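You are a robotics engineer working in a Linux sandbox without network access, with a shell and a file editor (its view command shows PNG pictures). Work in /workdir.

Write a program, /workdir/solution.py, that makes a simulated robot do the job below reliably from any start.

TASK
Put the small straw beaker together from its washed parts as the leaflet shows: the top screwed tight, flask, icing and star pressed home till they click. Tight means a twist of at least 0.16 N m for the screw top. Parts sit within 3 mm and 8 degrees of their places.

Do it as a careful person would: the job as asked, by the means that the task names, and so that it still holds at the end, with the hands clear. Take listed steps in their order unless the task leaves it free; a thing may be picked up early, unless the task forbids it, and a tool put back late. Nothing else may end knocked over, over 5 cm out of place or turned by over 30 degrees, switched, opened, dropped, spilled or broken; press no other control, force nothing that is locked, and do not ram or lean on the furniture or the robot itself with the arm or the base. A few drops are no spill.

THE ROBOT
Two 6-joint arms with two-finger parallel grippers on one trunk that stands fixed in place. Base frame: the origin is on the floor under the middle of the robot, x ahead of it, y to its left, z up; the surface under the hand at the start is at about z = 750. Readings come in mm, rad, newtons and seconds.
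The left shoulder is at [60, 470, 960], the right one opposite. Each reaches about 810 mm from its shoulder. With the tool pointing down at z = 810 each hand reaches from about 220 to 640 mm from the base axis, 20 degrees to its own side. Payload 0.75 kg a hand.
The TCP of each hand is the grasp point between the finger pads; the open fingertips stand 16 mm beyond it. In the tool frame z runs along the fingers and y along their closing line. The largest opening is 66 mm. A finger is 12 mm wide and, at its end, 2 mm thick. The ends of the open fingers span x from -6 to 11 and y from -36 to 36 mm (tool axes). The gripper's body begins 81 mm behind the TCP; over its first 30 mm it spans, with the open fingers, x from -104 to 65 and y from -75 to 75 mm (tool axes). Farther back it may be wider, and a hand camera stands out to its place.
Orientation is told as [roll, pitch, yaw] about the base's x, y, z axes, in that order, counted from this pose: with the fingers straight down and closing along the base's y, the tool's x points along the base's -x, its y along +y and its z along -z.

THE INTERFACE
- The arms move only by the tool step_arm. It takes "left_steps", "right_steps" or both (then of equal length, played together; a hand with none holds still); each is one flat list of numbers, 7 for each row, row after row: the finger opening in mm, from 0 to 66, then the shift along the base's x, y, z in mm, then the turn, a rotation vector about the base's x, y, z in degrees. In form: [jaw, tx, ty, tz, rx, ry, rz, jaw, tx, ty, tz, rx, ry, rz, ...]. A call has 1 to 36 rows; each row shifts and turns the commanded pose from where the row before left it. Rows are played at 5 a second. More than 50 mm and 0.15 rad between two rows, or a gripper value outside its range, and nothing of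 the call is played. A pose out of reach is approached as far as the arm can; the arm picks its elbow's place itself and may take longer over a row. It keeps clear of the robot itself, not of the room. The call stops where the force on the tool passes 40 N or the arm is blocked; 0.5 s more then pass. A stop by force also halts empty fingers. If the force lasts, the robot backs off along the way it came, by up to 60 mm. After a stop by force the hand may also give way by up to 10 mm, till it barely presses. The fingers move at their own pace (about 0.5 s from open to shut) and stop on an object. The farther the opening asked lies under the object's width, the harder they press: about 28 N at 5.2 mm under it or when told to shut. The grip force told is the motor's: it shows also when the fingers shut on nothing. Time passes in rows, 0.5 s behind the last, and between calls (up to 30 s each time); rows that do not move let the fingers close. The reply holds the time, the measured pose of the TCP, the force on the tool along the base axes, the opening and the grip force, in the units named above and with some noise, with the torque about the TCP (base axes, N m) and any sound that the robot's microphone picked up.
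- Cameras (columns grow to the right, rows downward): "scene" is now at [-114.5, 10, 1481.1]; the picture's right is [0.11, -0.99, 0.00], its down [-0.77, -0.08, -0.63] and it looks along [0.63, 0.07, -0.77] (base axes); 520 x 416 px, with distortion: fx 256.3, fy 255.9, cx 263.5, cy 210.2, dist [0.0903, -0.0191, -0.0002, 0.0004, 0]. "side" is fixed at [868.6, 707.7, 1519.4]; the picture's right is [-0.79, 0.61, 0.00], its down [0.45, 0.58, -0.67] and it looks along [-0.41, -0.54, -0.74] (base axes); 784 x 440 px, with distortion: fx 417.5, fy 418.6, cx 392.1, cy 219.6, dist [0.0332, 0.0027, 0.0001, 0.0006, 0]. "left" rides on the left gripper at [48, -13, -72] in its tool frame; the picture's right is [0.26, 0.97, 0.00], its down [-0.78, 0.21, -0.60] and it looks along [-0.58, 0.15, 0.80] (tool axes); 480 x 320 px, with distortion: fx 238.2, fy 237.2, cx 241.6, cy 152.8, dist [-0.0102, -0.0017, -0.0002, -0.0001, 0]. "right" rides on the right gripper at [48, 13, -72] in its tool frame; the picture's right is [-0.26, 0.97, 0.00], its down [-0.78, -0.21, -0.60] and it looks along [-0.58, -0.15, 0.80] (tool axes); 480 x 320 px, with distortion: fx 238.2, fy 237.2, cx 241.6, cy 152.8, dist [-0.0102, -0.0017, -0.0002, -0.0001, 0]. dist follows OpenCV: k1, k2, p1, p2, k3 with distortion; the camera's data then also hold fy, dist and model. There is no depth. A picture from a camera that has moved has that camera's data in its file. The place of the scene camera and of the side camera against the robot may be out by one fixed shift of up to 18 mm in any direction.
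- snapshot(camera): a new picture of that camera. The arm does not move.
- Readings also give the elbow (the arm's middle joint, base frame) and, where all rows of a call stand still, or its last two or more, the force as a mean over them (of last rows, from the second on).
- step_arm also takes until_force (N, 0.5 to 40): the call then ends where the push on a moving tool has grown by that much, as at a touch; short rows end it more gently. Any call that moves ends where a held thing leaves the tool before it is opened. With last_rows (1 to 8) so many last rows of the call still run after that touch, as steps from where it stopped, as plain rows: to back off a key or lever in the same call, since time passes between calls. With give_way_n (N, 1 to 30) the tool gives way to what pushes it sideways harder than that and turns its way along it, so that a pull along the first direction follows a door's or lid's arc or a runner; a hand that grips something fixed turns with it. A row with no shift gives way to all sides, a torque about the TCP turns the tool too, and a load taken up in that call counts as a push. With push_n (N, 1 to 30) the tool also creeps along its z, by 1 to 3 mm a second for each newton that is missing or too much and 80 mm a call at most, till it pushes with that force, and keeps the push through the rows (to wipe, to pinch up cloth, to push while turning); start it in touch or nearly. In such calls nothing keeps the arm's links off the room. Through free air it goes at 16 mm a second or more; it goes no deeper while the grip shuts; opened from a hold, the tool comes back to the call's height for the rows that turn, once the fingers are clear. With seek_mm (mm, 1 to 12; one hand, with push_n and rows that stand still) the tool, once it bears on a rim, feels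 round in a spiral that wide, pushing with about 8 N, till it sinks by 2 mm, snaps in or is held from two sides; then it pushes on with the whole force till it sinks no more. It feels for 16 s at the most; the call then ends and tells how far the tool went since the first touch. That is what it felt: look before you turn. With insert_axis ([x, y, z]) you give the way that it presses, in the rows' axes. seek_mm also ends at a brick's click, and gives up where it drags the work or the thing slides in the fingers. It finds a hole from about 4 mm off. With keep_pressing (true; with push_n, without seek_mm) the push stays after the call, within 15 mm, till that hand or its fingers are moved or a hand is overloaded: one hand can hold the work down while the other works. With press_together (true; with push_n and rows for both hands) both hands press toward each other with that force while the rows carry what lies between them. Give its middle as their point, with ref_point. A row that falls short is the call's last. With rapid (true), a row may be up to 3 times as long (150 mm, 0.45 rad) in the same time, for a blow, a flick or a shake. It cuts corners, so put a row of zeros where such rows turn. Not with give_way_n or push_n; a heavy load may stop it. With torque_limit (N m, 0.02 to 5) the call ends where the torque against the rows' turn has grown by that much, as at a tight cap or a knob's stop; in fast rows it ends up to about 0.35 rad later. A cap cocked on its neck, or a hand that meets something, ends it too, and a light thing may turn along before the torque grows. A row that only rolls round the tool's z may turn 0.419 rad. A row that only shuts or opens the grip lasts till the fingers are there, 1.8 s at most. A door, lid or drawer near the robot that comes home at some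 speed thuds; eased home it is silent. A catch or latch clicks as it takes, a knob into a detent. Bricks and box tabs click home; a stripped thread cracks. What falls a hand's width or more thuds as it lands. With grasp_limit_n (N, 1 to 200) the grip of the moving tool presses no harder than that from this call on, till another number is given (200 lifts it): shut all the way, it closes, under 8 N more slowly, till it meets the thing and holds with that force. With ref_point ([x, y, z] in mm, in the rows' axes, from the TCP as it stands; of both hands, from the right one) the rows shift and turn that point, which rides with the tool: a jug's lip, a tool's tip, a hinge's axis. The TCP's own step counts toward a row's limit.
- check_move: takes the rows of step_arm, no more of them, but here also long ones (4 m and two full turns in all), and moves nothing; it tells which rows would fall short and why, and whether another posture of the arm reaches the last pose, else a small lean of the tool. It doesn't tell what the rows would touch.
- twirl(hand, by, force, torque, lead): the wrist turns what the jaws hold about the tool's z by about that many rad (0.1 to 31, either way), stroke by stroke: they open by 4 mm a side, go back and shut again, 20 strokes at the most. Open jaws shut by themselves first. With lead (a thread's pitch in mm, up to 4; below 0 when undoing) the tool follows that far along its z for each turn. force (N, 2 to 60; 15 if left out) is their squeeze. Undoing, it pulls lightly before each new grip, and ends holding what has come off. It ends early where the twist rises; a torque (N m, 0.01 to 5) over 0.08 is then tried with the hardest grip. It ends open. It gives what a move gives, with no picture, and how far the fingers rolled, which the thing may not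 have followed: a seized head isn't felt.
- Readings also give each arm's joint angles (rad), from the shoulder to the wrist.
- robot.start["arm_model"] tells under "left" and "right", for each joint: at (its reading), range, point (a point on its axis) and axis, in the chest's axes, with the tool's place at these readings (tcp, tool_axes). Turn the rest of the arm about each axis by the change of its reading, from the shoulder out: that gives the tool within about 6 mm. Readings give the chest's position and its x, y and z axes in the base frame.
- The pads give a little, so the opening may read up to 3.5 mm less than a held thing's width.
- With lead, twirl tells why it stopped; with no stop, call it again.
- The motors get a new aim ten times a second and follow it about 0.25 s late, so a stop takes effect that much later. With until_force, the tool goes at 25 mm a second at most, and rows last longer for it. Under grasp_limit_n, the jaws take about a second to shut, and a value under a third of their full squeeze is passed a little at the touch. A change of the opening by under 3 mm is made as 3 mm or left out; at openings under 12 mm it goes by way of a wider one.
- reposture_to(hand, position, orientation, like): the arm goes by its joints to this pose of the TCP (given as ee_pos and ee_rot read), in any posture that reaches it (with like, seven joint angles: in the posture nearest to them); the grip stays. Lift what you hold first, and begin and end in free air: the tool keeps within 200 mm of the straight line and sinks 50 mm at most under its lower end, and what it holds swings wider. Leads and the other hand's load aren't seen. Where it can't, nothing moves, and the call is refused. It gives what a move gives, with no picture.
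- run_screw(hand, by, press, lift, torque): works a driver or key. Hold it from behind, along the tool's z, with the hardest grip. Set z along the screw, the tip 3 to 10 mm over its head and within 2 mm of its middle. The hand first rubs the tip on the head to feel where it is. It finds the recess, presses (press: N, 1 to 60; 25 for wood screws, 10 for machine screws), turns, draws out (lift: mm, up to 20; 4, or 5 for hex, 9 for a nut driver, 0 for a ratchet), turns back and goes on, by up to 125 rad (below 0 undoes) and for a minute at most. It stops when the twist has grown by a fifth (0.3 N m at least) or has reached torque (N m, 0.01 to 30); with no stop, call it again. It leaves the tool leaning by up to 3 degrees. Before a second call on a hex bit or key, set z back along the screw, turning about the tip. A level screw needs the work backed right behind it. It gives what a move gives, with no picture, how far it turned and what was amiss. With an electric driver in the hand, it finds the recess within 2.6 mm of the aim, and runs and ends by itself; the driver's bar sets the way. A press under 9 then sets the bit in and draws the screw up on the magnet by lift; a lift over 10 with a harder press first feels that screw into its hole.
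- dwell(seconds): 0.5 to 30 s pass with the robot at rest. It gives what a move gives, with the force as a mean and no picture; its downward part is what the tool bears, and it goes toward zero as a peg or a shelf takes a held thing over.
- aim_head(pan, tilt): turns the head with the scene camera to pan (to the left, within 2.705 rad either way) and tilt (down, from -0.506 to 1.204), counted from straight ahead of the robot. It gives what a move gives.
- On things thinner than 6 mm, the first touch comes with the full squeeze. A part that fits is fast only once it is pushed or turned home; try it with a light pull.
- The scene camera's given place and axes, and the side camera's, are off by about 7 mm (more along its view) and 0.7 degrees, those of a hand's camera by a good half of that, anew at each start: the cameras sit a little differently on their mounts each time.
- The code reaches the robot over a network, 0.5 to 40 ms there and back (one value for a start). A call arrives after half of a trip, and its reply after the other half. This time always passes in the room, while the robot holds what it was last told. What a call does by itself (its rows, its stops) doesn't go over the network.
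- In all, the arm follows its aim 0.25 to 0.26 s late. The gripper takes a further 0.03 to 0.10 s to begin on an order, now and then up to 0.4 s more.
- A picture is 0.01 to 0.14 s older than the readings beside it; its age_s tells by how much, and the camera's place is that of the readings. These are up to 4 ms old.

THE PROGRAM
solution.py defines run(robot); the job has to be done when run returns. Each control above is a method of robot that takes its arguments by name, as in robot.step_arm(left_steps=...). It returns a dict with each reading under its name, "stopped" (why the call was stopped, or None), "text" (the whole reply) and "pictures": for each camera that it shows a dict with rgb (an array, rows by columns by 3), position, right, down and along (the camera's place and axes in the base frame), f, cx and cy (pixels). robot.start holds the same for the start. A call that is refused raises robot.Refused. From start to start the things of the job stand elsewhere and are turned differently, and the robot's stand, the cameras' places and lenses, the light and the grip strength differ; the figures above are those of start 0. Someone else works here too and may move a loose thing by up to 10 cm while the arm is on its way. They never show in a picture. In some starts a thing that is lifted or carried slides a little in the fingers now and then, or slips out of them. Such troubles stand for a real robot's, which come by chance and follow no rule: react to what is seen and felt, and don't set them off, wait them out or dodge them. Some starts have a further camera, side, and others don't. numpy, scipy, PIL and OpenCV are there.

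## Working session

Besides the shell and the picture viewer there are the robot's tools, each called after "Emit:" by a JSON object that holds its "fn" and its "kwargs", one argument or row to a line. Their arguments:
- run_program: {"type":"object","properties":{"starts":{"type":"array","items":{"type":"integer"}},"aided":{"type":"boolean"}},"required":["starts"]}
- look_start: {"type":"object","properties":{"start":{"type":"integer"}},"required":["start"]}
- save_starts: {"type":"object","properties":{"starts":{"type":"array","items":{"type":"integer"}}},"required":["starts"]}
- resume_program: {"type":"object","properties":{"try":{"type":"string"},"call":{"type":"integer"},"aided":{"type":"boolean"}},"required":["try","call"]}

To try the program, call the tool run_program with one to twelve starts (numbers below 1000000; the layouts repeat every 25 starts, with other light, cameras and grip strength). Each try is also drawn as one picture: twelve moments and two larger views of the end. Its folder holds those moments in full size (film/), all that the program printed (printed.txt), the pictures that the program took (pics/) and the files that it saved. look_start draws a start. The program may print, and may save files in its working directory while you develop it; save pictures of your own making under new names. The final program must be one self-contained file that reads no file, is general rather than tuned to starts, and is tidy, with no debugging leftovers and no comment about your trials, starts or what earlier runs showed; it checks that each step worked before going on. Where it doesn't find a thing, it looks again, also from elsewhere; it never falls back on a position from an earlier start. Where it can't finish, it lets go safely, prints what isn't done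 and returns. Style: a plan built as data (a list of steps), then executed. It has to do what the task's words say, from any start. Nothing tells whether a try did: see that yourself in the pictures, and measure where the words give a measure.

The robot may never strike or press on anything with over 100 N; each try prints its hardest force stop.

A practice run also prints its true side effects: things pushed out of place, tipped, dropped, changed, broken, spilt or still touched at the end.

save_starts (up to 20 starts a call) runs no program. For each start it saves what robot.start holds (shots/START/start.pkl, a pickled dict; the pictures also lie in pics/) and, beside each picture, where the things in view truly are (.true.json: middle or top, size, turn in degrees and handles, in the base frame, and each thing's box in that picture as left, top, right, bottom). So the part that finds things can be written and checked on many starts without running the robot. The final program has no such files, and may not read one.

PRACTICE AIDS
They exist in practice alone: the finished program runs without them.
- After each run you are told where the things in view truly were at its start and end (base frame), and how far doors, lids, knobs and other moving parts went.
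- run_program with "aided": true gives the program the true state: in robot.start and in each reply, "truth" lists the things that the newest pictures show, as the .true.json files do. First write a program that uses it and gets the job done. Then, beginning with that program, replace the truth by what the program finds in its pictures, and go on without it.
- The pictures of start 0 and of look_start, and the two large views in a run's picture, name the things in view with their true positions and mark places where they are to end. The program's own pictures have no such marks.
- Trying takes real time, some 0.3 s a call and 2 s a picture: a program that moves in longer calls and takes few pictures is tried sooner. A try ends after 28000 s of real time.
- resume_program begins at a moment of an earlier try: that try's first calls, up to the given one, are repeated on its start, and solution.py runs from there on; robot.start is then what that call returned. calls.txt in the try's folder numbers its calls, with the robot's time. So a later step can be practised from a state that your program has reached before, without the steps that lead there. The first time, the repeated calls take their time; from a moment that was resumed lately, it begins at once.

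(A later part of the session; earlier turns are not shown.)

```bash
cd /workdir; ls; ls src dev; wc -l src/*.py; ls runs | tail -5
```

```text
dev
pics
runs
shots
solution.py
src
start0
view
dev:
all.sh
an8.py
an8b.py
an9.py
build.py
c1.py
core.py
cover.py
ct1.py
dt.py
e1.py
ed.py
exp8.py
exp9.py
fing.py
fitboard.py
fitkin.py
fitshape.py
fk2.py
fk3.py
fk4.py
hooks.py
kin0.py
lag.py
lib0.py
m.sh
mont.py
n.sh
off.py
plantest.py
pt.sh
run_dev.py
sd.py
shapes.py
sv.py
t1.py
t2.py
t3.py
top.py
tri.py
truth.py
v1.py
v2.py
x_band.py
x_fric.py
x_hull.py
x_seal.py
x_survey.py
zoom.py

src:
a_geom.py
b_parts.py
c_vision.py
d_find.py
e_motion.py
f_grasp.py
g_job.py
   190 src/a_geom.py
   160 src/b_parts.py
   336 src/c_vision.py
   238 src/d_find.py
   349 src/e_motion.py
   131 src/f_grasp.py
   701 src/g_job.py
  2105 total
036_start111
036_start112
036_start113
036_start114
037_start110
```

```bash
cd /workdir; cat src/a_*.py src/b_*.py
```

```text
"""Puts the small straw beaker together from its washed parts, as the leaflet shows.

Both hand cameras survey the table. Fitting models of the parts to these pictures finds the parts
and calibrates the arms. Each part is then picked, measured in the hand, lined up over the beaker
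by sight, set down by feel and checked. Lengths are in mm, angles in rad.
"""
import itertools
from dataclasses import dataclass, replace

import cv2
import numpy as np
from scipy.spatial import cKDTree
from scipy.spatial.transform import Rotation

# ---------------------------------------------------------------- geometry and kinematics

TABLE = 750.0
X, Y, Z = np.eye(3)
DEG = np.pi / 180
HANDS = ("left", "right")
OTHER = {"left": "right", "right": "left"}
SIDE = {"left": 1, "right": -1}
SHOULDER = {hand: np.array([60.0, 470.0 * SIDE[hand], 960.0]) for hand in HANDS}
UPPER_ARM, FOREARM, HAND_LENGTH = np.array([59.55, 0.0, 300.0]), 300.0, 199.8
JOINT_LOW = np.array([-3.054, -1.815, 0.035, -3.054, -1.832, -3.054])
JOINT_HIGH = np.array([3.054, 1.221, 3.106, 3.054, 2.199, 3.054])
TOOL_DOWN = np.diag([-1.0, 1.0, -1.0])
OPEN = 66.0


def unit(v):
    return np.asarray(v, float) / np.linalg.norm(v)


def turn(rotvec):
    return cv2.Rodrigues(np.asarray(rotvec, float))[0]


def rotvec_of(rotation):
    return Rotation.from_matrix(rotation).as_rotvec()


def wrap(angle, period=2 * np.pi):
    return (angle + period / 2) % period - period / 2


def heading(v):
    return np.arctan2(v[1], v[0])


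def angle_between(a, b):
    return np.arccos(np.clip(np.dot(unit(a), unit(b)), -1, 1))


def swing(a, b):
    """The smallest rotation that takes direction a to direction b."""
    axis = np.cross(a, b)
    return turn(axis / (np.linalg.norm(axis) + 1e-12) * angle_between(a, b))


def frame(position=(0, 0, 0), rotation=np.eye(3)):
    pose = np.eye(4)
    pose[:3, :3], pose[:3, 3] = rotation, position
    return pose


def inverse(pose):
    return np.linalg.inv(pose)


def shifted(pose, shift):
    return frame(pose[:3, 3] + shift, pose[:3, :3])


def apply(pose, points):
    return np.asarray(points, float) @ pose[:3, :3].T + pose[:3, 3]


def blend(a, b, share):
    rotation = turn(share * rotvec_of(b[:3, :3] @ a[:3, :3].T)) @ a[:3, :3]
    return frame(a[:3, 3] + share * (b[:3, 3] - a[:3, 3]), rotation)


def tool_rotation(yaw, lean=0.0):
    """Fingers down and closing level, their tips leaning toward the heading yaw."""
    return turn(yaw * Z) @ turn(-lean * Y) @ TOOL_DOWN


def forward(hand, q):
    """The tool's pose, the elbow and the wrist at the joint angles q."""
    spin = -SIDE[hand] * Z
    rotation = turn(q[0] * spin) @ turn(q[1] * Y)
    elbow = SHOULDER[hand] + rotation @ UPPER_ARM
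    rotation = rotation @ turn(q[2] * Y)
    wrist = elbow + FOREARM * rotation[:, 2]
    rotation = rotation @ turn(q[3] * spin) @ turn(q[4] * Y) @ turn(q[5] * spin)
    return frame(wrist + HAND_LENGTH * rotation[:, 2], rotation), elbow, wrist


def joints_for(hand, pose):
    """Joint angles for a tool pose with the elbow up; None where the wrist is out of reach."""
    wrist = pose[:3, 3] - HAND_LENGTH * pose[:3, 2] - SHOULDER[hand]
    length, crook = np.linalg.norm(UPPER_ARM), np.arctan2(UPPER_ARM[0], UPPER_ARM[2])
    cosine = (wrist @ wrist - length ** 2 - FOREARM ** 2) / (2 * length * FOREARM)
    if abs(cosine) >= 1:
        return None
    bend, waist = np.arccos(cosine), heading(wrist)
    shoulder = (np.arctan2(np.hypot(*wrist[:2]), wrist[2]) - crook
                - np.arctan2(FOREARM * np.sin(bend), length + FOREARM * cosine))
    rest = (turn(waist * Z) @ turn((shoulder + bend + crook) * Y)).T @ pose[:3, :3]
    sign = -SIDE[hand]
    return np.array([sign * waist, shoulder, bend + crook, sign * heading(rest[:, 2]),
                     np.arccos(np.clip(rest[2, 2], -1, 1)), sign * np.arctan2(rest[2, 1], -rest[2, 0])])


# ---------------------------------------------------------------- meshes


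def skin(rings, closed=False):
    """Triangles over a row of vertex rings; the ends are capped unless the row closes on itself."""
    rings = np.asarray(rings, float)
    count, size = rings.shape[:2]
    vertices, faces = rings.reshape(-1, 3), []
    for i, j in itertools.product(range(count - 1 + closed), range(size)):
        a, b = i * size + j, i * size + (j + 1) % size
        c, d = (i + 1) % count * size + (j + 1) % size, (i + 1) % count * size + j
        faces += [(a, b, c), (a, c, d)]
    if not closed:
        last, centre = (count - 1) * size, len(vertices)
        vertices = np.vstack([vertices, rings[0].mean(0), rings[-1].mean(0)])
        for j in range(size):
            faces += [(centre, (j + 1) % size, j), (centre + 1, last + j, last + (j + 1) % size)]
    faces = np.array(faces)
    return vertices, faces if np.linalg.det(vertices[faces]).sum() > 0 else faces[:, ::-1]


def lathe(profile, hollow=True, at=(0, 0), sides=40):
    """A turned body from (radius, height) points; a hollow one's profile is its wall's section."""
    angles = np.arange(sides) * 2 * np.pi / sides
    return skin([np.c_[at[0] + r * np.cos(angles), at[1] + r * np.sin(angles), np.full(sides, z)]
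                 for r, z in profile], hollow)


def ring(inner, outer, low, high, at=(0, 0)):
    return lathe([(inner, low), (outer, low), (outer, high), (inner, high)], at=at)


def box(low, high):
    corners = [(low[0], low[1]), (high[0], low[1]), (high[0], high[1]), (low[0], high[1])]
    return skin([[(x, y, z) for x, y in corners] for z in (low[2], high[2])])


def tube(path, radius):
    """A round bar along (x, z) points."""
    path = np.array([(x, 0.0, z) for x, z in path])
    angles = np.arange(12)[:, None] * np.pi / 6
    return skin([point + radius * (np.cos(angles) * Y + np.sin(angles) * np.cross(unit(along), Y))
                 for point, along in zip(path, np.gradient(path, axis=0))])


class Mesh:
    """Closed pieces of triangles, with each edge's two faces."""

    def __init__(self, *pieces):
        starts = np.cumsum([0] + [len(vertices) for vertices, _ in pieces])
        self.vertices = np.vstack([vertices for vertices, _ in pieces])
        self.faces = np.vstack([faces + start for (_, faces), start in zip(pieces, starts)])
        corners = self.vertices[self.faces]
        normals = np.cross(corners[:, 1] - corners[:, 0], corners[:, 2] - corners[:, 0])
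        self.areas = np.linalg.norm(normals, axis=1) / 2
        self.normals = normals / (2 * self.areas[:, None] + 1e-12)
        self.middles = corners.mean(1)
        pairs = np.sort(np.stack([self.faces, np.roll(self.faces, -1, 1)], 2).reshape(-1, 2), 1)
        order = np.lexsort(pairs.T)
        self.edges, self.sides = pairs[order[::2]], order.reshape(-1, 2) // 3
        self.sharp = (self.normals[self.sides[:, 0]] * self.normals[self.sides[:, 1]]).sum(1) < 0.6
        self.centre = (self.vertices.min(0) + self.vertices.max(0)) / 2
        self.radius = np.linalg.norm(self.vertices - self.centre, axis=1).max()

    def facing(self, eye):
        return ((eye - self.middles) * self.normals).sum(1) > 0

    def cloud(self, spacing):
        """Points all over the surface, about that far apart."""
        random = np.random.default_rng(0)
        count = int(8 * self.areas.sum() / spacing ** 2)
        faces = random.choice(len(self.faces), count, p=self.areas / self.areas.sum())
        points = (random.dirichlet([1, 1, 1], count)[:, :, None] * self.vertices[self.faces[faces]]).sum(1)
        points = np.vstack([self.vertices, points])
        return points[np.unique(np.round(points / spacing), axis=0, return_index=True)[1]]


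# ---------------------------------------------------------------- the things of the job


@dataclass
class Grip:
    """Where the fingers meet a part: at a height and aside along its x, with their tips depth beyond.

    They close across its axis, from any of the spins round it and leans from it (in degrees), unless canted about its y.
    closing moves the point along the closing line, to take a wall; corner moves it across the fingertip.
    """
    height: float
    width: float
    depth: float
    squeeze: float
    spins: tuple = tuple(range(0, 360, 10))
    aside: float = 0.0
    closing: float = 0.0
    leans: tuple = tuple(range(-170, 181, 10))
    corner: float = 0.0
    cant: float = 0.0
    cost: float = 0.0

    @property
    def pad(self):
        return np.array([FINGER_MIDDLE + self.corner, 0, FINGER_TIP - self.depth])


@dataclass
class Part:
    """A thing's shape about its own axis, z, and how it looks, lies and may be held.

    grips are good for fitting it, shifting ones only for moving it about on the table.
    """
    name: str
    mesh: Mesh
    colour: complex = None
    stands_out: callable = None
    rests: tuple = (0,)
    grips: tuple = ()
    shifting: tuple = ()
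    crown: Grip = None
    symmetry: float = 0.0
    clear: bool = False
    soft: bool = False
    rim: tuple = None
    trusted: callable = lambda points: np.ones(len(points), bool)

    def __post_init__(self):
        self.cloud = self.mesh.cloud(max(2.0, self.mesh.radius / 30))
        self.sparse = self.mesh.cloud(max(5.0, self.mesh.radius / 9))


def chroma(rgb):
    """Hue and saturation as one complex number."""
    red, green, blue = np.moveaxis(np.asarray(rgb, np.float32), -1, 0)
    light = (red + green + blue) / 3 + 15
    return (red - (green + blue) / 2) / light + 0.866j * (green - blue) / light


def brightness(rgb):
    return np.log(rgb.sum(-1) + 30)


def darkness(rgb):
    return -brightness(rgb)


def blueness(rgb):
    return 2.5 * (np.log(rgb[..., 2] + 15) - np.log(rgb[..., 0] + 15))


def finger_mesh(side):
    sections = [(17.8, -1.6, 8.4, 0, 1.5), (-32, -19.1, 18.2, 4.6, 23.3), (-44, -29, 29, 5, 28), (-58, -29, 29, 5, 28)]
    return Mesh(skin([[(back, side * inner, z), (front, side * inner, z), (front, side * outer, z),
                       (back, side * outer, z)] for z, back, front, inner, outer in sections]))


def collar_mesh():
    handle = np.array([(30, 1), (49.5, -0.3), (56.2, -6.5), (61.8, -26), (61.4, -32.2), (54.8, -46.8), (50.5, -56)])
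    return Mesh(ring(21.5, 28, 0, 4.8), tube(handle, 4.2), tube(handle * [-1, 1], 4.2))


def icing_mesh():
    angles = np.arange(40) * np.pi / 20
    profile = [(4, 0, 0), (24.4, 0, 0.6), (26.2, 1.9, 0.6), (26.2, 9, 0.6), (21.7, 14.8, 0.4), (10, 17, 0), (4, 17.5, 0)]
    return Mesh(skin([np.c_[(r + wave * np.cos(8 * angles))[:, None] * np.c_[np.cos(angles), np.sin(angles)],
                            np.full(40, z)] for r, z, wave in profile], closed=True))


def star_mesh():
    angles, radii = np.arange(10) * np.pi / 5, np.tile([20, 12.1], 5)
    faces = [np.c_[radii * np.sin(angles), np.full(10, y), 37.5 + radii * np.cos(angles)] for y in (-5.3, 5.3)]
    return Mesh(skin(faces), ring(4.2, 7.5, 0, 26.6))


def board_mesh():
    return Mesh(box((-130, -75, 0), (130, 75, 8)), ring(4.5, 8, 7, 55, (95, 45)),
                box((-101, -64, 7), (-89, -16, 22)), lathe([(15, 21), (15, 26.5)], False, (-95, -40)),
                box((-41, -46, 7), (36, -34, 22)), lathe([(8, 21), (8, 26.5)], False, (-25, -40)),
                lathe([(23, 7), (23, 76), (20, 76), (20, 82)], False, (-35, 35)),
                lathe([(3, 7), (3, 28)], False, (95, -40), 12))


def leaflet_mesh():
    return Mesh(skin([[(x, 0, 0), (x, 147, 265), (x, 149, 264), (x, 2, 0)] for x in (-210, 210)]))


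def crown(height, opening, spins=Grip.spins):
    """Fingertips that far apart, just over a face at that height that they can press on."""
    return Grip(height + 3, opening, 0, 0, spins, leans=(0, 10, 20, 30))


ALONG, ACROSS, NEARLY_ACROSS = (90, 270), (0, 180), (0, 15, 30, 150, 165, 180, 195, 210, 330, 345)
PARTS = {part.name: part for part in [
    Part("boot", Mesh(lathe([(28, 0), (32, 0), (36, 35.3), (28, 35.3)])), stands_out=brightness,
         grips=[Grip(28, 8, 6, 10, closing=31.5)], soft=True, rim=(32, 35.3)),
    Part("flask", Mesh(lathe([(25.8, 0), (25.8, 107.5), (20.3, 108.6), (20.3, 133), (17.5, 133), (17.5, 113)], False)),
         stands_out=blueness, rests=(90, 0), grips=[Grip(75, 52, 12, 40), Grip(92, 52, 12, 40, cost=1)], crown=crown(133, 36.5),
         clear=True),
    Part("band", Mesh(ring(27, 30, 0, 31.6)), chroma((170, 150, 25)), rests=(0, 90),
         grips=[Grip(29, 3, 3, 20, closing=28.5)], crown=crown(31.6, 55)),
    Part("collar", collar_mesh(), chroma((215, 115, 160)), rests=(0, 68, 180), symmetry=np.pi,
         grips=[Grip(2.4, 56, 5, 15, NEARLY_ACROSS), Grip(2.4, 56, 5, 20, (45, 60, 120, 135, 225, 240, 300, 315), cost=1)],
         shifting=[Grip(height, 8.4, 6, 25, spins, side * aside, cost=2) for side in (-1, 1)
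                   for height, aside, spins in ((-29, 61.6, range(0, 360, 30)), (0.2, 42, ACROSS))],
         crown=crown(4.8, 47, NEARLY_ACROSS)),
    Part("sieve", Mesh(lathe([(14.6, 0), (16.1, 2.8), (16.1, 95.8), (20.4, 95.8), (20.4, 97.6), (16.3, 97.6),
                              (16.3, 101), (14.4, 101), (14.4, 80)], False)),
         chroma((190, 45, 40)), rests=(0, 87, 180), grips=[Grip(96.7, 41, 3, 12)], crown=crown(97.6, 35)),
    Part("seal", Mesh(ring(16.9, 20.4, 0, 4.8)), chroma((45, 100, 185)),
         grips=[Grip(8.2, 3.5, 0, 200, closing=20, leans=(30,), corner=4.1)]),
    Part("top", Mesh(lathe([(22, 0), (27.1, 0), (27.1, 27.4), (8.8, 27.4), (8.8, 39), (4, 39), (4, 24), (22, 24)])),
         chroma((135, 75, 42)), rests=(0, 90, 155), grips=[Grip(17, 54, 8, 20)]),
    Part("straw", Mesh(lathe([(3.5, 0), (3.5, 106.5), (7.3, 106.5), (7.3, 109.7), (3.5, 109.7), (3.5, 139)],
                             False, sides=20)),
         chroma((180, 100, 22)), rests=(88,), grips=[Grip(126, 7, 5, 8), Grip(126, 7, 2, 8, cost=1), Grip(126, 7, 0, 8, cost=3)], crown=crown(109.7, 10),
         soft=True),
    Part("loop", Mesh(ring(10, 15, 0, 4.2), ring(11, 15, 0, 4.2, (48, 0)), box((12, -5, 0.01), (35.5, 5, 4.19))),
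         chroma((135, 90, 190)), symmetry=2 * np.pi, crown=crown(4.2, 23, ACROSS), soft=True,
         grips=[Grip(2.1, 30, 4, 10, ACROSS, aside=48), Grip(2.6, 30, 1.4, 10, ACROSS, aside=48, cost=2)]),
    Part("icing", icing_mesh(), chroma((110, 190, 175)), rests=(0, 180), symmetry=np.pi / 4,
         grips=[Grip(5.5, 52, 3.5, 40)], crown=crown(17.2, 16)),
    Part("star", star_mesh(), chroma((215, 115, 160)), rests=(93,), symmetry=np.pi,
         grips=[Grip(38, 40, depth, 40, ALONG, cost=(3 - depth) / 2) for depth in (3, 1.5, 0)], crown=crown(55.6, 19, ALONG),
         shifting=[Grip(height, width, depth, 20, ALONG, cant=cant, cost=2.5 - depth / 2) for depth in (3, 0.5)
                   for height, width, cant in ((38, 40, -40), (38, 40, -20), (38, 40, 20), (38, 40, 40), (29, 58, 90), (11, 15, 0))]),
    Part("board", board_mesh(), stands_out=brightness, symmetry=2 * np.pi),
    Part("leaflet", leaflet_mesh(), stands_out=brightness, symmetry=2 * np.pi),
]}
BOARD_HALF, BOARD_THICKNESS = np.array([130, 75]), 8
ON_BOARD = {"seal": frame((-95, -40, 22)), "loop": frame((-25, -40, 22)), "straw": frame((95, 45, 8))}

FINGER_TIP, FINGER_MIDDLE = 17.8, 3.4
HAND_BOXES = np.array([[(-40, -76, -125), (40, 76, -78)], [(30, -32, -110), (68, 32, -58)],
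                       [(-110, -35, -190), (0, 35, -78)], [(-35, -40, -235), (35, 40, -111)]], float)
HAND_PIECES = {side: Part("finger", finger_mesh(side), stands_out=darkness, trusted=lambda points: points[:, 2] > -20)
               for side in (-1, 1)}
HAND_PIECES[0] = Part("gripper", Mesh(*(box(*corners) for corners in HAND_BOXES)))
```

```bash
cd /workdir; cat src/c_*.py
```

```text
# ---------------------------------------------------------------- fitting models to pictures

RESTING = (15, 15, 0.4, 0.3 * DEG, 0.3 * DEG, 15 * DEG)
LOOSE = (8, 8, 0.8, 1.5 * DEG, 1.5 * DEG, 10 * DEG)
HELD = (2, 2, 2, 4 * DEG, 4 * DEG, 4 * DEG)


class Unknown:
    """Numbers to be estimated, with the spread that is expected of them around zero."""

    def __init__(self, spread):
        self.spread = np.array(spread, float)
        self.x = np.zeros(len(spread))


@dataclass
class Posture:
    """An arm as its motors tell it."""
    pose: np.ndarray
    joints: np.ndarray
    width: float


class Calibration(Unknown):
    """How an arm and its camera differ from their readings: base pose, joint zeros, camera mount."""

    def __init__(self, hand):
        super().__init__([6, 6, 3, DEG, DEG, 1.5 * DEG, DEG, DEG, 2 * DEG, 2 * DEG, 2 * DEG,
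                          3, 3, 3, 0.6 * DEG, 0.6 * DEG, 0.6 * DEG])
        self.hand = hand
        self.told_mount = None

    def base(self):
        rotation, shoulder = turn(self.x[3:6]), SHOULDER[self.hand]
        return frame(shoulder + self.x[:3] - rotation @ shoulder, rotation)

    def zeros(self):
        return np.append(0, self.x[6:11])

    def correction(self, joints):
        true = self.base() @ forward(self.hand, joints + self.zeros())[0]
        return true @ inverse(forward(self.hand, joints)[0])

    def tool(self, posture):
        return self.correction(posture.joints) @ posture.pose

    def mount(self):
        return self.told_mount @ frame(self.x[11:14], turn(self.x[14:17]))


class Body(Unknown):
    """A thing in the room, in a hand or on a base; x shifts it, turns it about its middle and squashes it in the grip."""

    def __init__(self, part, home, spread=RESTING, hand=None, squash=0.0, base=None):
        super().__init__([*spread, 0.1 if hand and part.soft else 1e-4])
        self.x[6] = squash
        self.part, self.home, self.hand, self.base = part, home, hand, base
        self.pivot = apply(home, part.mesh.centre)

    @property
    def pose(self):
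        rotation = turn(self.x[3:6])
        pose = frame(self.pivot + self.x[:3] - rotation @ self.pivot, rotation) @ self.home
        return self.base.pose @ pose if self.base else pose

    @property
    def centre(self):
        return apply(self.pose, self.part.mesh.centre)

    def anew(self, spread):
        return Body(self.part, self.pose, spread, self.hand, self.x[6])

    def pose_in(self, view):
        return view.tool(self.hand) @ np.diag([1, 1 - self.x[6], 1, 1]) @ self.pose if self.hand else self.pose


class HandPiece:
    """A finger (side 1 or -1), placed by the opening read with each picture, or the gripper's body (side 0)."""

    def __init__(self, hand, side):
        self.part, self.hand, self.side = HAND_PIECES[side], hand, side
        self.base = None

    def pose_in(self, view):
        return view.tool(self.hand) @ frame(self.side * view.postures[self.hand].width / 2 * Y)


class View(Unknown):
    """A hand camera's picture; x is the small error of the pose that it was taken from."""

    def __init__(self, hand, picture, postures, calibrations):
        super().__init__([0.3, 0.3, 0.3, 0.06 * DEG, 0.06 * DEG, 0.06 * DEG])
        self.hand, self.postures, self.calibrations = hand, postures, calibrations
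        axes = np.column_stack([picture["right"], picture["down"], picture["along"]])
        self.told = frame(picture["position"], Rotation.from_matrix(axes).as_matrix())
        self.focal = np.array([picture["f"], picture.get("fy", picture["f"])])
        self.middle = np.array([picture["cx"], picture["cy"]])
        self.radial = picture.get("dist", (0, 0))[:2]
        self.height, self.width = picture["rgb"].shape[:2]
        self.fingers = [HandPiece(hand, side) for side in (-1, 1)]
        self.hands = self.fingers + [HandPiece(OTHER[hand], side) for side in (-1, 0, 1)]
        self.rgb = balanced(picture["rgb"])

    def tool(self, hand):
        calibration, posture = self.calibrations[hand], self.postures[hand]
        if hand != self.hand:
            return calibration.tool(posture)
        told = self.told @ frame(self.x[:3], turn(self.x[3:])) @ inverse(calibration.told_mount)
        return calibration.correction(posture.joints) @ told

    def camera(self):
        return self.tool(self.hand) @ self.calibrations[self.hand].mount()

    def sees(self, body):
        """The body's pose in the camera's frame."""
        return inverse(self.camera()) @ body.pose_in(self)

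    def project(self, points):
        flat = points[..., :2] / np.maximum(points[..., 2:], 1.0)
        square = np.minimum((flat ** 2).sum(-1, keepdims=True), 2.0)
        return flat * (1 + square * (self.radial[0] + square * self.radial[1])) * self.focal + self.middle

    def inside(self, pixels, margin=0):
        return np.all((pixels >= margin) & (pixels <= [self.width - 1 - margin, self.height - 1 - margin]), -1)

    def shows(self, body):
        """Whether some of the body is within the picture, and near enough to be of use."""
        points = apply(self.sees(body), body.part.sparse)
        return (self.inside(self.project(points), 4) & (points[:, 2] > 20) & (points[:, 2] < 700)).any()

    def triangles(self, body):
        """The body's faces that are turned to the camera, in the camera's frame."""
        pose, mesh = self.sees(body), body.part.mesh
        corners = apply(pose, mesh.vertices)[mesh.faces[mesh.facing(inverse(pose)[:3, 3])]]
        return corners[corners[:, :, 2].min(1) > 3]

    def mask(self, *bodies):
        mask = np.zeros((self.height, self.width), np.uint8)
        for body in bodies:
            for corners in np.clip(self.project(self.triangles(body)) * 8, -1e5, 1e5).round().astype(np.int32):
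                cv2.fillConvexPoly(mask, corners, 1, shift=3)
        return mask


def balanced(rgb):
    """The picture with its commonest colour, the table's, made neutral."""
    rgb = rgb.astype(np.float32)
    pixels = rgb[::4, ::4].reshape(-1, 3)
    light = pixels.mean(1)
    pixels = pixels[(light >= np.percentile(light, 45)) & (light < 245)]
    if len(pixels) == 0:
        return rgb
    level = np.median(pixels.mean(1))
    cast = np.median(pixels / (pixels.mean(1, keepdims=True) + 1e-3), axis=0)
    return (rgb / np.maximum(cast, 0.3) * (120 / max(level, 20))).astype(np.float32)


def likeness(rgb, part):
    """From 0 to 1: how much these colours are the part's."""
    ratio = chroma(rgb) / part.colour
    strength = np.clip((np.abs(ratio) - 0.25) / 0.35, 0, 1)
    return strength * np.exp(-(np.angle(ratio) / 0.35) ** 4)


def covered(points, triangles, slack):
    """Which points, in the camera's frame, lie behind one of the triangles."""
    if len(points) == 0:
        return np.zeros(0, bool)
    rays = points / points[:, 2:]
    flat = triangles[:, :, :2] / triangles[:, :, 2:]
    near = np.all((flat.max(1) >= rays[:, :2].min(0)) & (flat.min(1) <= rays[:, :2].max(0)), 1)
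    triangles = triangles[near & (np.abs(np.linalg.det(triangles)) > 1e-3)]
    shares = np.linalg.inv(triangles).astype(np.float32)
    a, b, c = (rays.astype(np.float32) @ shares[:, :, k].T for k in range(3))
    return ((a >= 0) & (b >= 0) & (c >= 0) & ((a + b + c) * (points[:, 2:] - slack) > 1)).any(1)


def outline(view, body, others):
    """Visible points of the body's edges, their normals in the picture, and which bound its shape."""
    pose, mesh = view.sees(body), body.part.mesh
    front = mesh.facing(inverse(pose)[:3, 3])[mesh.sides]
    ends = apply(pose, mesh.vertices)[mesh.edges]
    rim = front[:, 0] != front[:, 1]
    chosen = np.flatnonzero((rim | (mesh.sharp & front.all(1))) & (ends[:, :, 2].min(1) > 3))
    lengths = np.linalg.norm(np.diff(view.project(ends[chosen]), axis=1)[:, 0], axis=1)
    total = np.cumsum(np.minimum(lengths, 600))
    marks = np.arange(1.5, total[-1] if len(total) else 0, 3.0)
    slot = np.searchsorted(total, marks)
    share = ((total[slot] - marks) / np.minimum(lengths[slot], 600))[:, None]
    edge = chosen[slot]
    points = ends[edge, 0] * share + ends[edge, 1] * (1 - share)
    planes = np.cross(ends[edge, 0], ends[edge, 1])
    planes *= -np.sign((planes * apply(pose, mesh.middles[mesh.sides[edge, 0]])).sum(1))[:, None]
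    normals = planes[:, :2] / (np.linalg.norm(planes[:, :2], axis=1, keepdims=True) + 1e-9)
    keep = view.inside(view.project(points), 4) & body.part.trusted(apply(inverse(pose), points))
    points, normals, edge, share = points[keep], normals[keep], edge[keep], share[keep]
    step = np.c_[normals / view.focal, np.zeros(len(points))] * points[:, 2:]
    own = view.triangles(body)
    keep = ~covered(points + 0.05 * step, own, 0.6)
    others = [view.triangles(other) for other in others if other is not body and not other.part.clear]
    for side in (-2.5, 2.5) if others else ():
        keep &= ~covered(points + side * step, np.vstack(others), -1.5)
    outer = rim[edge] & ~covered(points + 1.5 * step, own, -1e4)
    return apply(inverse(pose), points[keep]), normals[keep], outer[keep]


@dataclass
class Match:
    """Points of a body's edges and the lines in a picture that they were found on."""
    view: View
    body: Body
    points: np.ndarray
    normals: np.ndarray
    found: np.ndarray
    weights: np.ndarray
    outer: np.ndarray

    def misses(self):
        pixels = self.view.project(apply(self.view.sees(self.body), self.points))
        return ((pixels - self.found) * self.normals).sum(1)

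    def agreed(self):
        """Which of the points that bound the body's shape were found where they belong."""
        return ((np.abs(self.misses()) < 1.0) & (self.weights > 0.25))[self.outer]


def match(view, body, others, reach):
    """Looks for each edge point along its normal, up to reach pixels off."""
    part = body.part
    points, normals, outer = outline(view, body, [*others, *view.hands])
    if reach > 3 and not part.clear:
        points, normals, outer = points[outer], normals[outer], outer[outer]
    pixels = view.project(apply(view.sees(body), points))
    if len(points) == 0:
        return Match(view, body, points, normals, pixels, np.zeros(0), outer)
    offsets = np.arange(-reach - 3, reach + 3.1, 0.5)
    lines = pixels[:, None] + offsets[:, None] * normals[:, None]
    along = (normals[:, ::-1] * [-1, 1])[:, None]
    colours = sum(cv2.remap(view.rgb, (lines + k * along).astype(np.float32), None, cv2.INTER_CUBIC,
                            borderMode=cv2.BORDER_REPLICATE) for k in (-1, 0, 1)) / 3
    within, beyond = colours[:, 3:-9], colours[:, 9:-3]
    slope = colours[:, 7:-5] - colours[:, 5:-7]
    change = beyond - within
    change -= 0.6 * change.mean(-1, keepdims=True)
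    contrast = np.linalg.norm(change, axis=-1)
    steepness = np.maximum((slope * change).sum(-1) / (contrast + 1e-6), 0)
    if part.colour is None:
        fitting = np.where(part.stands_out(np.maximum(within, 0)) > part.stands_out(np.maximum(beyond, 0)), 1.0, 0.1)
    else:
        fitting = likeness(colours[:, 2:-10], part) * (1 - 0.6 * likeness(colours[:, 10:-2], part))
    fitting = np.where(outer[:, None], fitting, 0.4)
    offsets = offsets[6:-6]
    peak = np.zeros(steepness.shape, bool)
    peak[:, 1:-1] = (steepness[:, 1:-1] >= steepness[:, :-2]) & (steepness[:, 1:-1] > steepness[:, 2:])
    quality = peak * fitting * steepness / (steepness + 6)
    best = np.clip(np.argmax(quality * np.exp(-0.5 * (offsets / reach) ** 2), 1), 1, len(offsets) - 2)
    rows = np.arange(len(points))
    before, top, after = (steepness[rows, best + k] for k in (-1, 0, 1))
    offset = offsets[best] + 0.25 * np.clip((after - before) / (2 * top - before - after + 1e-6), -1, 1)
    weights = np.where(top > 2.5, quality[rows, best], 0)
    return Match(view, body, points, normals, pixels + offset[:, None] * normals, weights, outer)


def adjust(matches, unknowns, tolerance=0.7, rounds=3):
    """Robust least squares of the unknowns on the matched edges; gives their covariance."""
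    sizes = np.cumsum([0] + [len(unknown.x) for unknown in unknowns])
    columns = {id(unknown): np.arange(a, b) for unknown, a, b in zip(unknowns, sizes, sizes[1:])}
    prior = np.concatenate([unknown.spread for unknown in unknowns]) ** -2.0
    matches = [m for m in matches if len(m.points)]
    links = [sensitivity(m, [u for u in unknowns if bears_on(u, m)]) for m in matches]
    for _ in range(rounds):
        normal = np.diag(prior)
        gradient = prior * np.concatenate([unknown.x for unknown in unknowns])
        for m, (used, link) in zip(matches, links):
            if not used:
                continue
            seen = apply(m.view.sees(m.body), m.points)
            pull = m.normals * m.view.focal / seen[:, 2:]
            pull = np.c_[pull, -(pull * seen[:, :2]).sum(1) / seen[:, 2]]
            jacobian = (pull[:, :, None] * np.c_[seen, np.ones(len(seen))][:, None]).reshape(-1, 12) @ link
            misses = ((m.view.project(seen) - m.found) * m.normals).sum(1)
            weights = m.weights / (1 + (misses / tolerance) ** 2) ** 2 / max(tolerance, 0.8) ** 2
            index = np.concatenate([columns[id(unknown)] for unknown in used])
            normal[np.ix_(index, index)] += jacobian.T @ (jacobian * weights[:, None])
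            gradient[index] += jacobian.T @ (misses * weights)
        step = np.linalg.solve(normal, -gradient)
        for unknown in unknowns:
            unknown.x += step[columns[id(unknown)]]
    return np.linalg.inv(normal)


def bears_on(unknown, m):
    if isinstance(unknown, Calibration):
        return unknown.hand in (m.view.hand, m.body.hand)
    return unknown is m.view or unknown is m.body or unknown is m.body.base


def sensitivity(m, unknowns, step=1e-5):
    """How the body moves in the camera's frame with each of the unknown numbers."""
    back, changes = inverse(m.view.sees(m.body)), []
    for unknown in unknowns:
        for k in range(len(unknown.x)):
            unknown.x[k] += step
            changes.append((m.view.sees(m.body) @ back - np.eye(4))[:3].ravel() / step)
            unknown.x[k] -= step
    return unknowns, np.array(changes).T


def refine(views, bodies, others, reaches=(12, 6, 3, 2), moving_views=True):
    """Fits the bodies to the pictures, from coarse to fine; gives the last matches."""
    for reach in reaches:
        matches = [match(view, body, others, reach) for view in views for body in bodies]
        adjust(matches, [*bodies, *views] if moving_views else bodies, max(reach / 3, 0.5))
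    return matches


def support(matches, *bodies, doubt=4):
    """The share of the bodies' visible outline that the pictures bear out."""
    agreed = np.concatenate([[], *(m.agreed() for m in matches if m.body in bodies)])
    return agreed.sum() / (len(agreed) + doubt)


def calibrate_mount(view):
    """Places the camera on its hand by the fingers' edges, trying from several sides."""
    calibration, tried = view.calibrations[view.hand], []
    for start in itertools.product((-4, 0, 4), repeat=3):
        calibration.x[11:] = [*start, 0, 0, 0]
        for reach in (12, 8, 4):
            matches = [match(view, finger, [], reach) for finger in view.fingers]
            adjust(matches, [calibration], reach / 3, 2)
        tried.append((np.concatenate([m.agreed() for m in matches]).mean(), list(calibration.x)))
        if tried[-1][0] > 0.95:
            break
    calibration.x[:] = max(tried)[1]
```

```bash
cd /workdir; cat src/d_*.py
```

```text
# ---------------------------------------------------------------- finding things

WHOLE_TABLE = ((200, -560), (860, 800))
UNSETTLED = (15, 15, 5, 12 * DEG, 12 * DEG, 15 * DEG)
RACKED = (3, 3, 0.5, DEG, DEG, 3 * DEG)
LANDMARKS = ("band", "top", "icing", "sieve", "seal")


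def background(level, hidden):
    """The level round each pixel: a wide median that hidden pixels do not sway."""
    small = cv2.resize(level, None, fx=0.25, fy=0.25, interpolation=cv2.INTER_AREA)
    low, span = small.min(), np.ptp(small) + 1e-3
    steps = np.where(hidden[::4, ::4], np.indices(small.shape).sum(0) % 2, (small - low) / span) * 255
    return cv2.resize(cv2.medianBlur(steps.astype(np.uint8), 41) * (span / 255) + low, level.shape[::-1])


class Evidence:
    """How much each pixel of a view looks like a part, where nothing known is in the picture."""

    def __init__(self, view, part, known=()):
        self.view, self.camera = view, view.camera()
        hidden = cv2.dilate(view.mask(*view.hands, *known), np.ones((5, 5))) > 0
        if part.colour is None:
            level = cv2.GaussianBlur(part.stands_out(view.rgb), None, 1)
            looks = np.clip((level - background(level, hidden)) / 0.35, 0, 1)
        else:
            looks = likeness(view.rgb, part)
        self.map = np.dstack([looks * ~hidden, ~hidden]).astype(np.float32)

    def at(self, points):
        """The likeness and the visibility of points, both weighted by how large they are seen."""
        seen = apply(inverse(self.camera), points).astype(np.float32)
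        pixels = self.view.project(seen).astype(np.float32)
        size = (seen[..., 2:] > 30) * (300 / np.maximum(seen[..., 2:], 250)) ** 2
        return cv2.remap(self.map, pixels, None, cv2.INTER_LINEAR) * size


def middle_of(part):
    return part.sparse.mean(0)


def resting(part, tilt, yaw, floor):
    """The part's pose as it rests on a floor, with its middle over the origin."""
    rotation = turn(yaw * Z) @ turn(tilt * DEG * X)
    return frame([*-(rotation @ middle_of(part))[:2], floor - (part.mesh.vertices @ rotation[2]).min()], rotation)


def likely_spots(evidence, part, area, floor, count):
    """The points of the area over which the pictures show the most of the part's looks."""
    height = apply(resting(part, part.rests[0], 0, floor), [0, 0, part.rim[1]] if part.rim else middle_of(part))[2]
    grid = np.stack(np.meshgrid(*(np.arange(low, high, 4.0) for low, high in zip(*area)), height), -1)[:, :, 0]
    total = sum(each.at(grid) for each in evidence)
    if part.rim:
        off = np.hypot(*np.mgrid[-14:15, -14:15]) * 4 - part.rim[0]
        narrow, wide = (np.exp(-(off / width) ** 2) for width in (4, 12))
        share = cv2.filter2D(total[..., 0] / (total[..., 1] + 0.15), -1, narrow / narrow.sum() - 0.9 * wide / wide.sum())
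    else:
        total = cv2.GaussianBlur(total, None, part.mesh.radius / 9)
        share = total[..., 0] / (total[..., 1] + 0.15)
    peaks = (share >= cv2.dilate(share, np.ones((15, 15)))) & (share > 0.02)
    return grid[peaks][np.argsort(-share[peaks])[:count]] * [1, 1, 0]


def likely_poses(evidence, part, spot, floor, tilts):
    """For each way to lie, the poses near the spot that cover most of the part's looks, as (share, pose)."""
    points = part.sparse[np.random.default_rng(0).permutation(len(part.sparse))[:70]]
    steps = [0] if part.rim else np.linspace(-0.6, 0.6, 11) * part.mesh.radius
    shifts = spot + np.array([(x, y, 0) for x in steps for y in steps])
    evidence = [each for each in evidence if each.at(shifts[None] + floor * Z)[..., 1].any()]
    found = []
    for tilt in tilts if evidence else ():
        period = 2 * np.pi if tilt % 180 else part.symmetry
        poses = [resting(part, tilt, yaw, floor) for yaw in np.arange(0, period + 0.01, 10 * DEG)]
        clouds = np.vstack([apply(pose, points) + shifts[:, None] for pose in poses])
        total = sum(each.at(clouds) for each in evidence).mean(1).reshape(len(poses), -1, 2)
        share = total[..., 0] / (total[..., 1] + 0.1)
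        merit = share * np.sqrt(total[..., 1])
        best = merit.max(1).argmax()
        for k in {best, (best + 18) % 36 if period > np.pi else best}:
            found.append((share[k, merit[k].argmax()], shifted(poses[k], shifts[merit[k].argmax()])))
    return found


def floors_under(part, spot, board):
    """The heights that a part may rest at there, and how closely it is known to lie flat on them."""
    beyond = (np.abs(apply(inverse(board.pose), spot)[:2]) - BOARD_HALF).max() if board else np.inf
    if beyond > part.mesh.radius + 15:
        return [TABLE], RESTING
    return [TABLE] * bool(beyond > -25) + [TABLE + BOARD_THICKNESS] * bool(beyond < 25), UNSETTLED


def fitted(views, body, others):
    """Fits the body from a rough guess; gives the share of its outline that is borne out."""
    seeing = [view for view in views if view.shows(body)]
    return support(refine(seeing, [body], others, (14, 8, 4, 2), moving_views=False), body, doubt=20) if seeing else 0


def locate(views, part, things, area=WHOLE_TABLE):
    """Finds a part that lies loose, among the things known so far; None where nothing fits."""
    others = [body for body in things.values() if body.part is not part]
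    masked = [body for body in others if part.colour is None or not (body.part.clear or body.part.name == "board")]
    evidence = [Evidence(view, part, masked) for view in views]
    tried = [(0.0, 0.0, None)]

    def attempt(share, pose, spread):
        body = Body(part, pose, spread)
        tried.append((fitted(views, body, others), share, body))
        tried.sort(key=lambda entry: -entry[0])
        note(f"    guess {part.name} share {share:.2f} support {[e[0] for e in tried if e[2] is body][0]:.2f} at {body.centre.round()} axis {body.pose[:3, 2].round(2)}")  #dbg

    for spot in likely_spots(evidence, part, area, TABLE, 5):
        floors, spread = floors_under(part, spot, things.get("board"))
        guesses = sorted((guess for floor in floors for guess in likely_poses(evidence, part, spot, floor, part.rests)),
                         key=lambda guess: -guess[0])
        for share, pose in guesses[:5]:
            if share > max(0.1, 0.7 * guesses[0][0]):
                attempt(share, pose, spread)
        if tried[0][0] > 0.6:
            return tried[0][2]
    random = np.random.default_rng(0)
    for _ in range(24):
        agreed, share, body = tried[0]
        if 0.2 < agreed < 0.6:
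            jolted = body.anew(UNSETTLED)
            jolted.x[:6] = random.normal(size=6) * [3, 3, 3, 0.25, 0.25, 0.25]
            attempt(share, jolted.pose, UNSETTLED)
    agreed, share, body = tried[0]
    return body if agreed > (0.33 if part.colour and share > 0.3 else 0.48) else None


def sweep(terms, low, high):
    """The pose on the table, with x, y and yaw within bounds, that best suits the terms: (evidence, points, weights)."""
    random = np.random.default_rng(0)
    tries = random.uniform(low, high, (20000, 3))
    for spread in (20, 10, 4, 0):
        merit = 0
        for evidence, points, weights in terms:
            flat = (points[:, :2] @ [1, 1j]) * np.exp(1j * tries[:, 2:]) + tries[:, :2] @ [[1], [1j]]
            placed = np.dstack([flat.real, flat.imag, 0 * flat.real + points[:, 2] + TABLE])
            total = sum(each.at(placed) for each in evidence)
            merit = merit + ((total[..., 0] - 0.2 * total[..., 1]) / (total[..., 1] + 0.2)) @ weights
        best = tries[np.argsort(-merit)[:40]]
        tries = np.repeat(best, 50, 0) + spread * random.normal(size=(2000, 3)) * [1, 1, 0.006]
    return frame([*best[0, :2], TABLE], turn(best[0, 2] * Z))


def locate_board(views, racked, area=WHOLE_TABLE):
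    """The board, as a bright oblong with the colours of the racked parts in their places."""
    part = PARTS["board"]
    edge = np.array([(x, y) for x in (-1, -0.4, 0.4, 1) for y in (-1, 0, 1) if abs(x) == 1 or y])
    points = np.vstack([np.c_[edge * (BOARD_HALF + out), np.full(len(edge), height)] for out, height in ((-14, 8), (16, 0))])
    terms = [([Evidence(view, part) for view in views], points, np.repeat([1, -1], len(edge)))]
    for name in racked:
        cloud = apply(ON_BOARD[name], PARTS[name].sparse)
        cloud = np.random.default_rng(0).permutation(cloud[cloud[:, 2] > 55 * (name == "straw")])[:8]
        terms.append(([Evidence(view, PARTS[name]) for view in views], cloud, np.ones(len(cloud))))
    body = Body(part, sweep(terms, (*area[0], -np.pi), (*area[1], np.pi)))
    agreed = fitted(views, body, [])
    note(f"    board {body.centre} {agreed:.2f}")  #dbg
    return body if agreed > 0.35 else None


def locate_racked(views, name, things):
    """A part in its own place on the board; None if it is not there."""
    body = Body(PARTS[name], things["board"].pose @ ON_BOARD[name], RACKED)
    return body if fitted(views, body, [other for other in things.values() if other.part is not body.part]) > 0.3 else None


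def locate_leaflet(views, things):
    """The leaflet, as the pose that has the most brightness on its sheet and the least next to it."""
    part = PARTS["leaflet"]
    across, up = np.array([(x, s) for x in (-235, -190, -60, 60, 190, 235) for s in (-25, 20, 150, 280)]).T
    points = np.c_[across, np.where(up > 0, 0.485, 1) * up, np.maximum(0.875 * up, 0)]
    terms = [([Evidence(view, part, things.values()) for view in views], points, np.where((np.abs(across) < 210) & (up > 0), 1, -1))]
    body = Body(part, sweep(terms, (400, -400, -2.4), (850, 700, -0.7)))
    agreed = fitted(views, body, list(things.values()))
    note(f"    leaflet {body.centre} {agreed:.2f}")  #dbg
    return body if agreed > 0.3 else None


def rough_calibration(views):
    """Finds the round, coloured parts in each view alone and brings the arms to agree on where they stand."""
    matches, bodies = [], []
    for part in (PARTS[name] for name in LANDMARKS):
        floor = TABLE + ON_BOARD.get(part.name, np.eye(4))[2, 3]
        sightings = []
        for view in views:
            evidence = [Evidence(view, part)]
            for spot in likely_spots(evidence, part, WHOLE_TABLE, floor, 2):
                for _, pose in likely_poses(evidence, part, spot, floor, [0]):
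                    body = Body(part, pose, (20, 20, 8, 3 * DEG, 3 * DEG, 1e-3))
                    found = refine([view], [body], [], (10, 5, 2), moving_views=False)
                    if support(found, body, doubt=12) > 0.45:
                        sightings.append((pose[:3, 3] * [1, 1, 0], found[0]))
        if sightings:
            groups = [{id(m.view): (spot, m) for spot, m in sightings[::-1] if np.linalg.norm(spot - middle) < 55}.values()
                      for middle, _ in sightings]
            spots, group = zip(*max(groups, key=lambda group: sum(m.agreed().sum() for _, m in group)))
            bodies.append(Body(part, shifted(resting(part, 0, 0, floor), np.mean(spots, 0)), (30, 30, *RESTING[2:5], 1e-3)))
            matches += [replace(m, body=bodies[-1]) for m in group]
            note(f"  landmark {part.name} {len(group)} of {len(sightings)} {[views.index(m.view) for m in group]}")  #dbg
    matches += [match(view, finger, [], 3) for view in views for finger in view.fingers]
    for tolerance in (30, 10, 4, 1.5):
        adjust(matches, [*views[0].calibrations.values(), *bodies], tolerance)
    calibrate(views, bodies, (10, 5, 3))


def calibrate(views, bodies, reaches, others=()):
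    """Fits the arms' calibrations and the bodies to all views together."""
    for reach in reaches:
        matches = [match(view, body, [*bodies, *others], reach) for view in views for body in bodies if view.shows(body)]
        matches += [match(view, finger, [], 3) for view in views for finger in view.fingers]
        adjust(matches, [*views[0].calibrations.values(), *bodies, *views], max(reach / 3, 0.5))
    return matches


def find_things(views):
    """Everything that the views show on the table; calibrates the arms on the way."""
    rough_calibration(views)
    things = {}

    def add(name, body):
        if body:
            things[name] = body

    add("board", locate_board(views, ON_BOARD))
    add("leaflet", locate_leaflet(views, things))
    for name in ON_BOARD if "board" in things else ():
        add(name, locate_racked(views, name, things))
    for names in (("band", "top", "icing", "sieve"), ("collar", "star", "flask", "boot", *ON_BOARD)):
        for name in names:
            add(name, things.get(name) or locate(views, PARTS[name], things))
        bodies = [body for name, body in things.items() if name != "leaflet"]
        matches = calibrate(views, bodies, (6, 3, 2), [body for body in things.values() if body not in bodies])
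    note("survey " + " ".join(f"{name} {support(matches, body):.2f}" for name, body in things.items()))  #dbg
    return things
```

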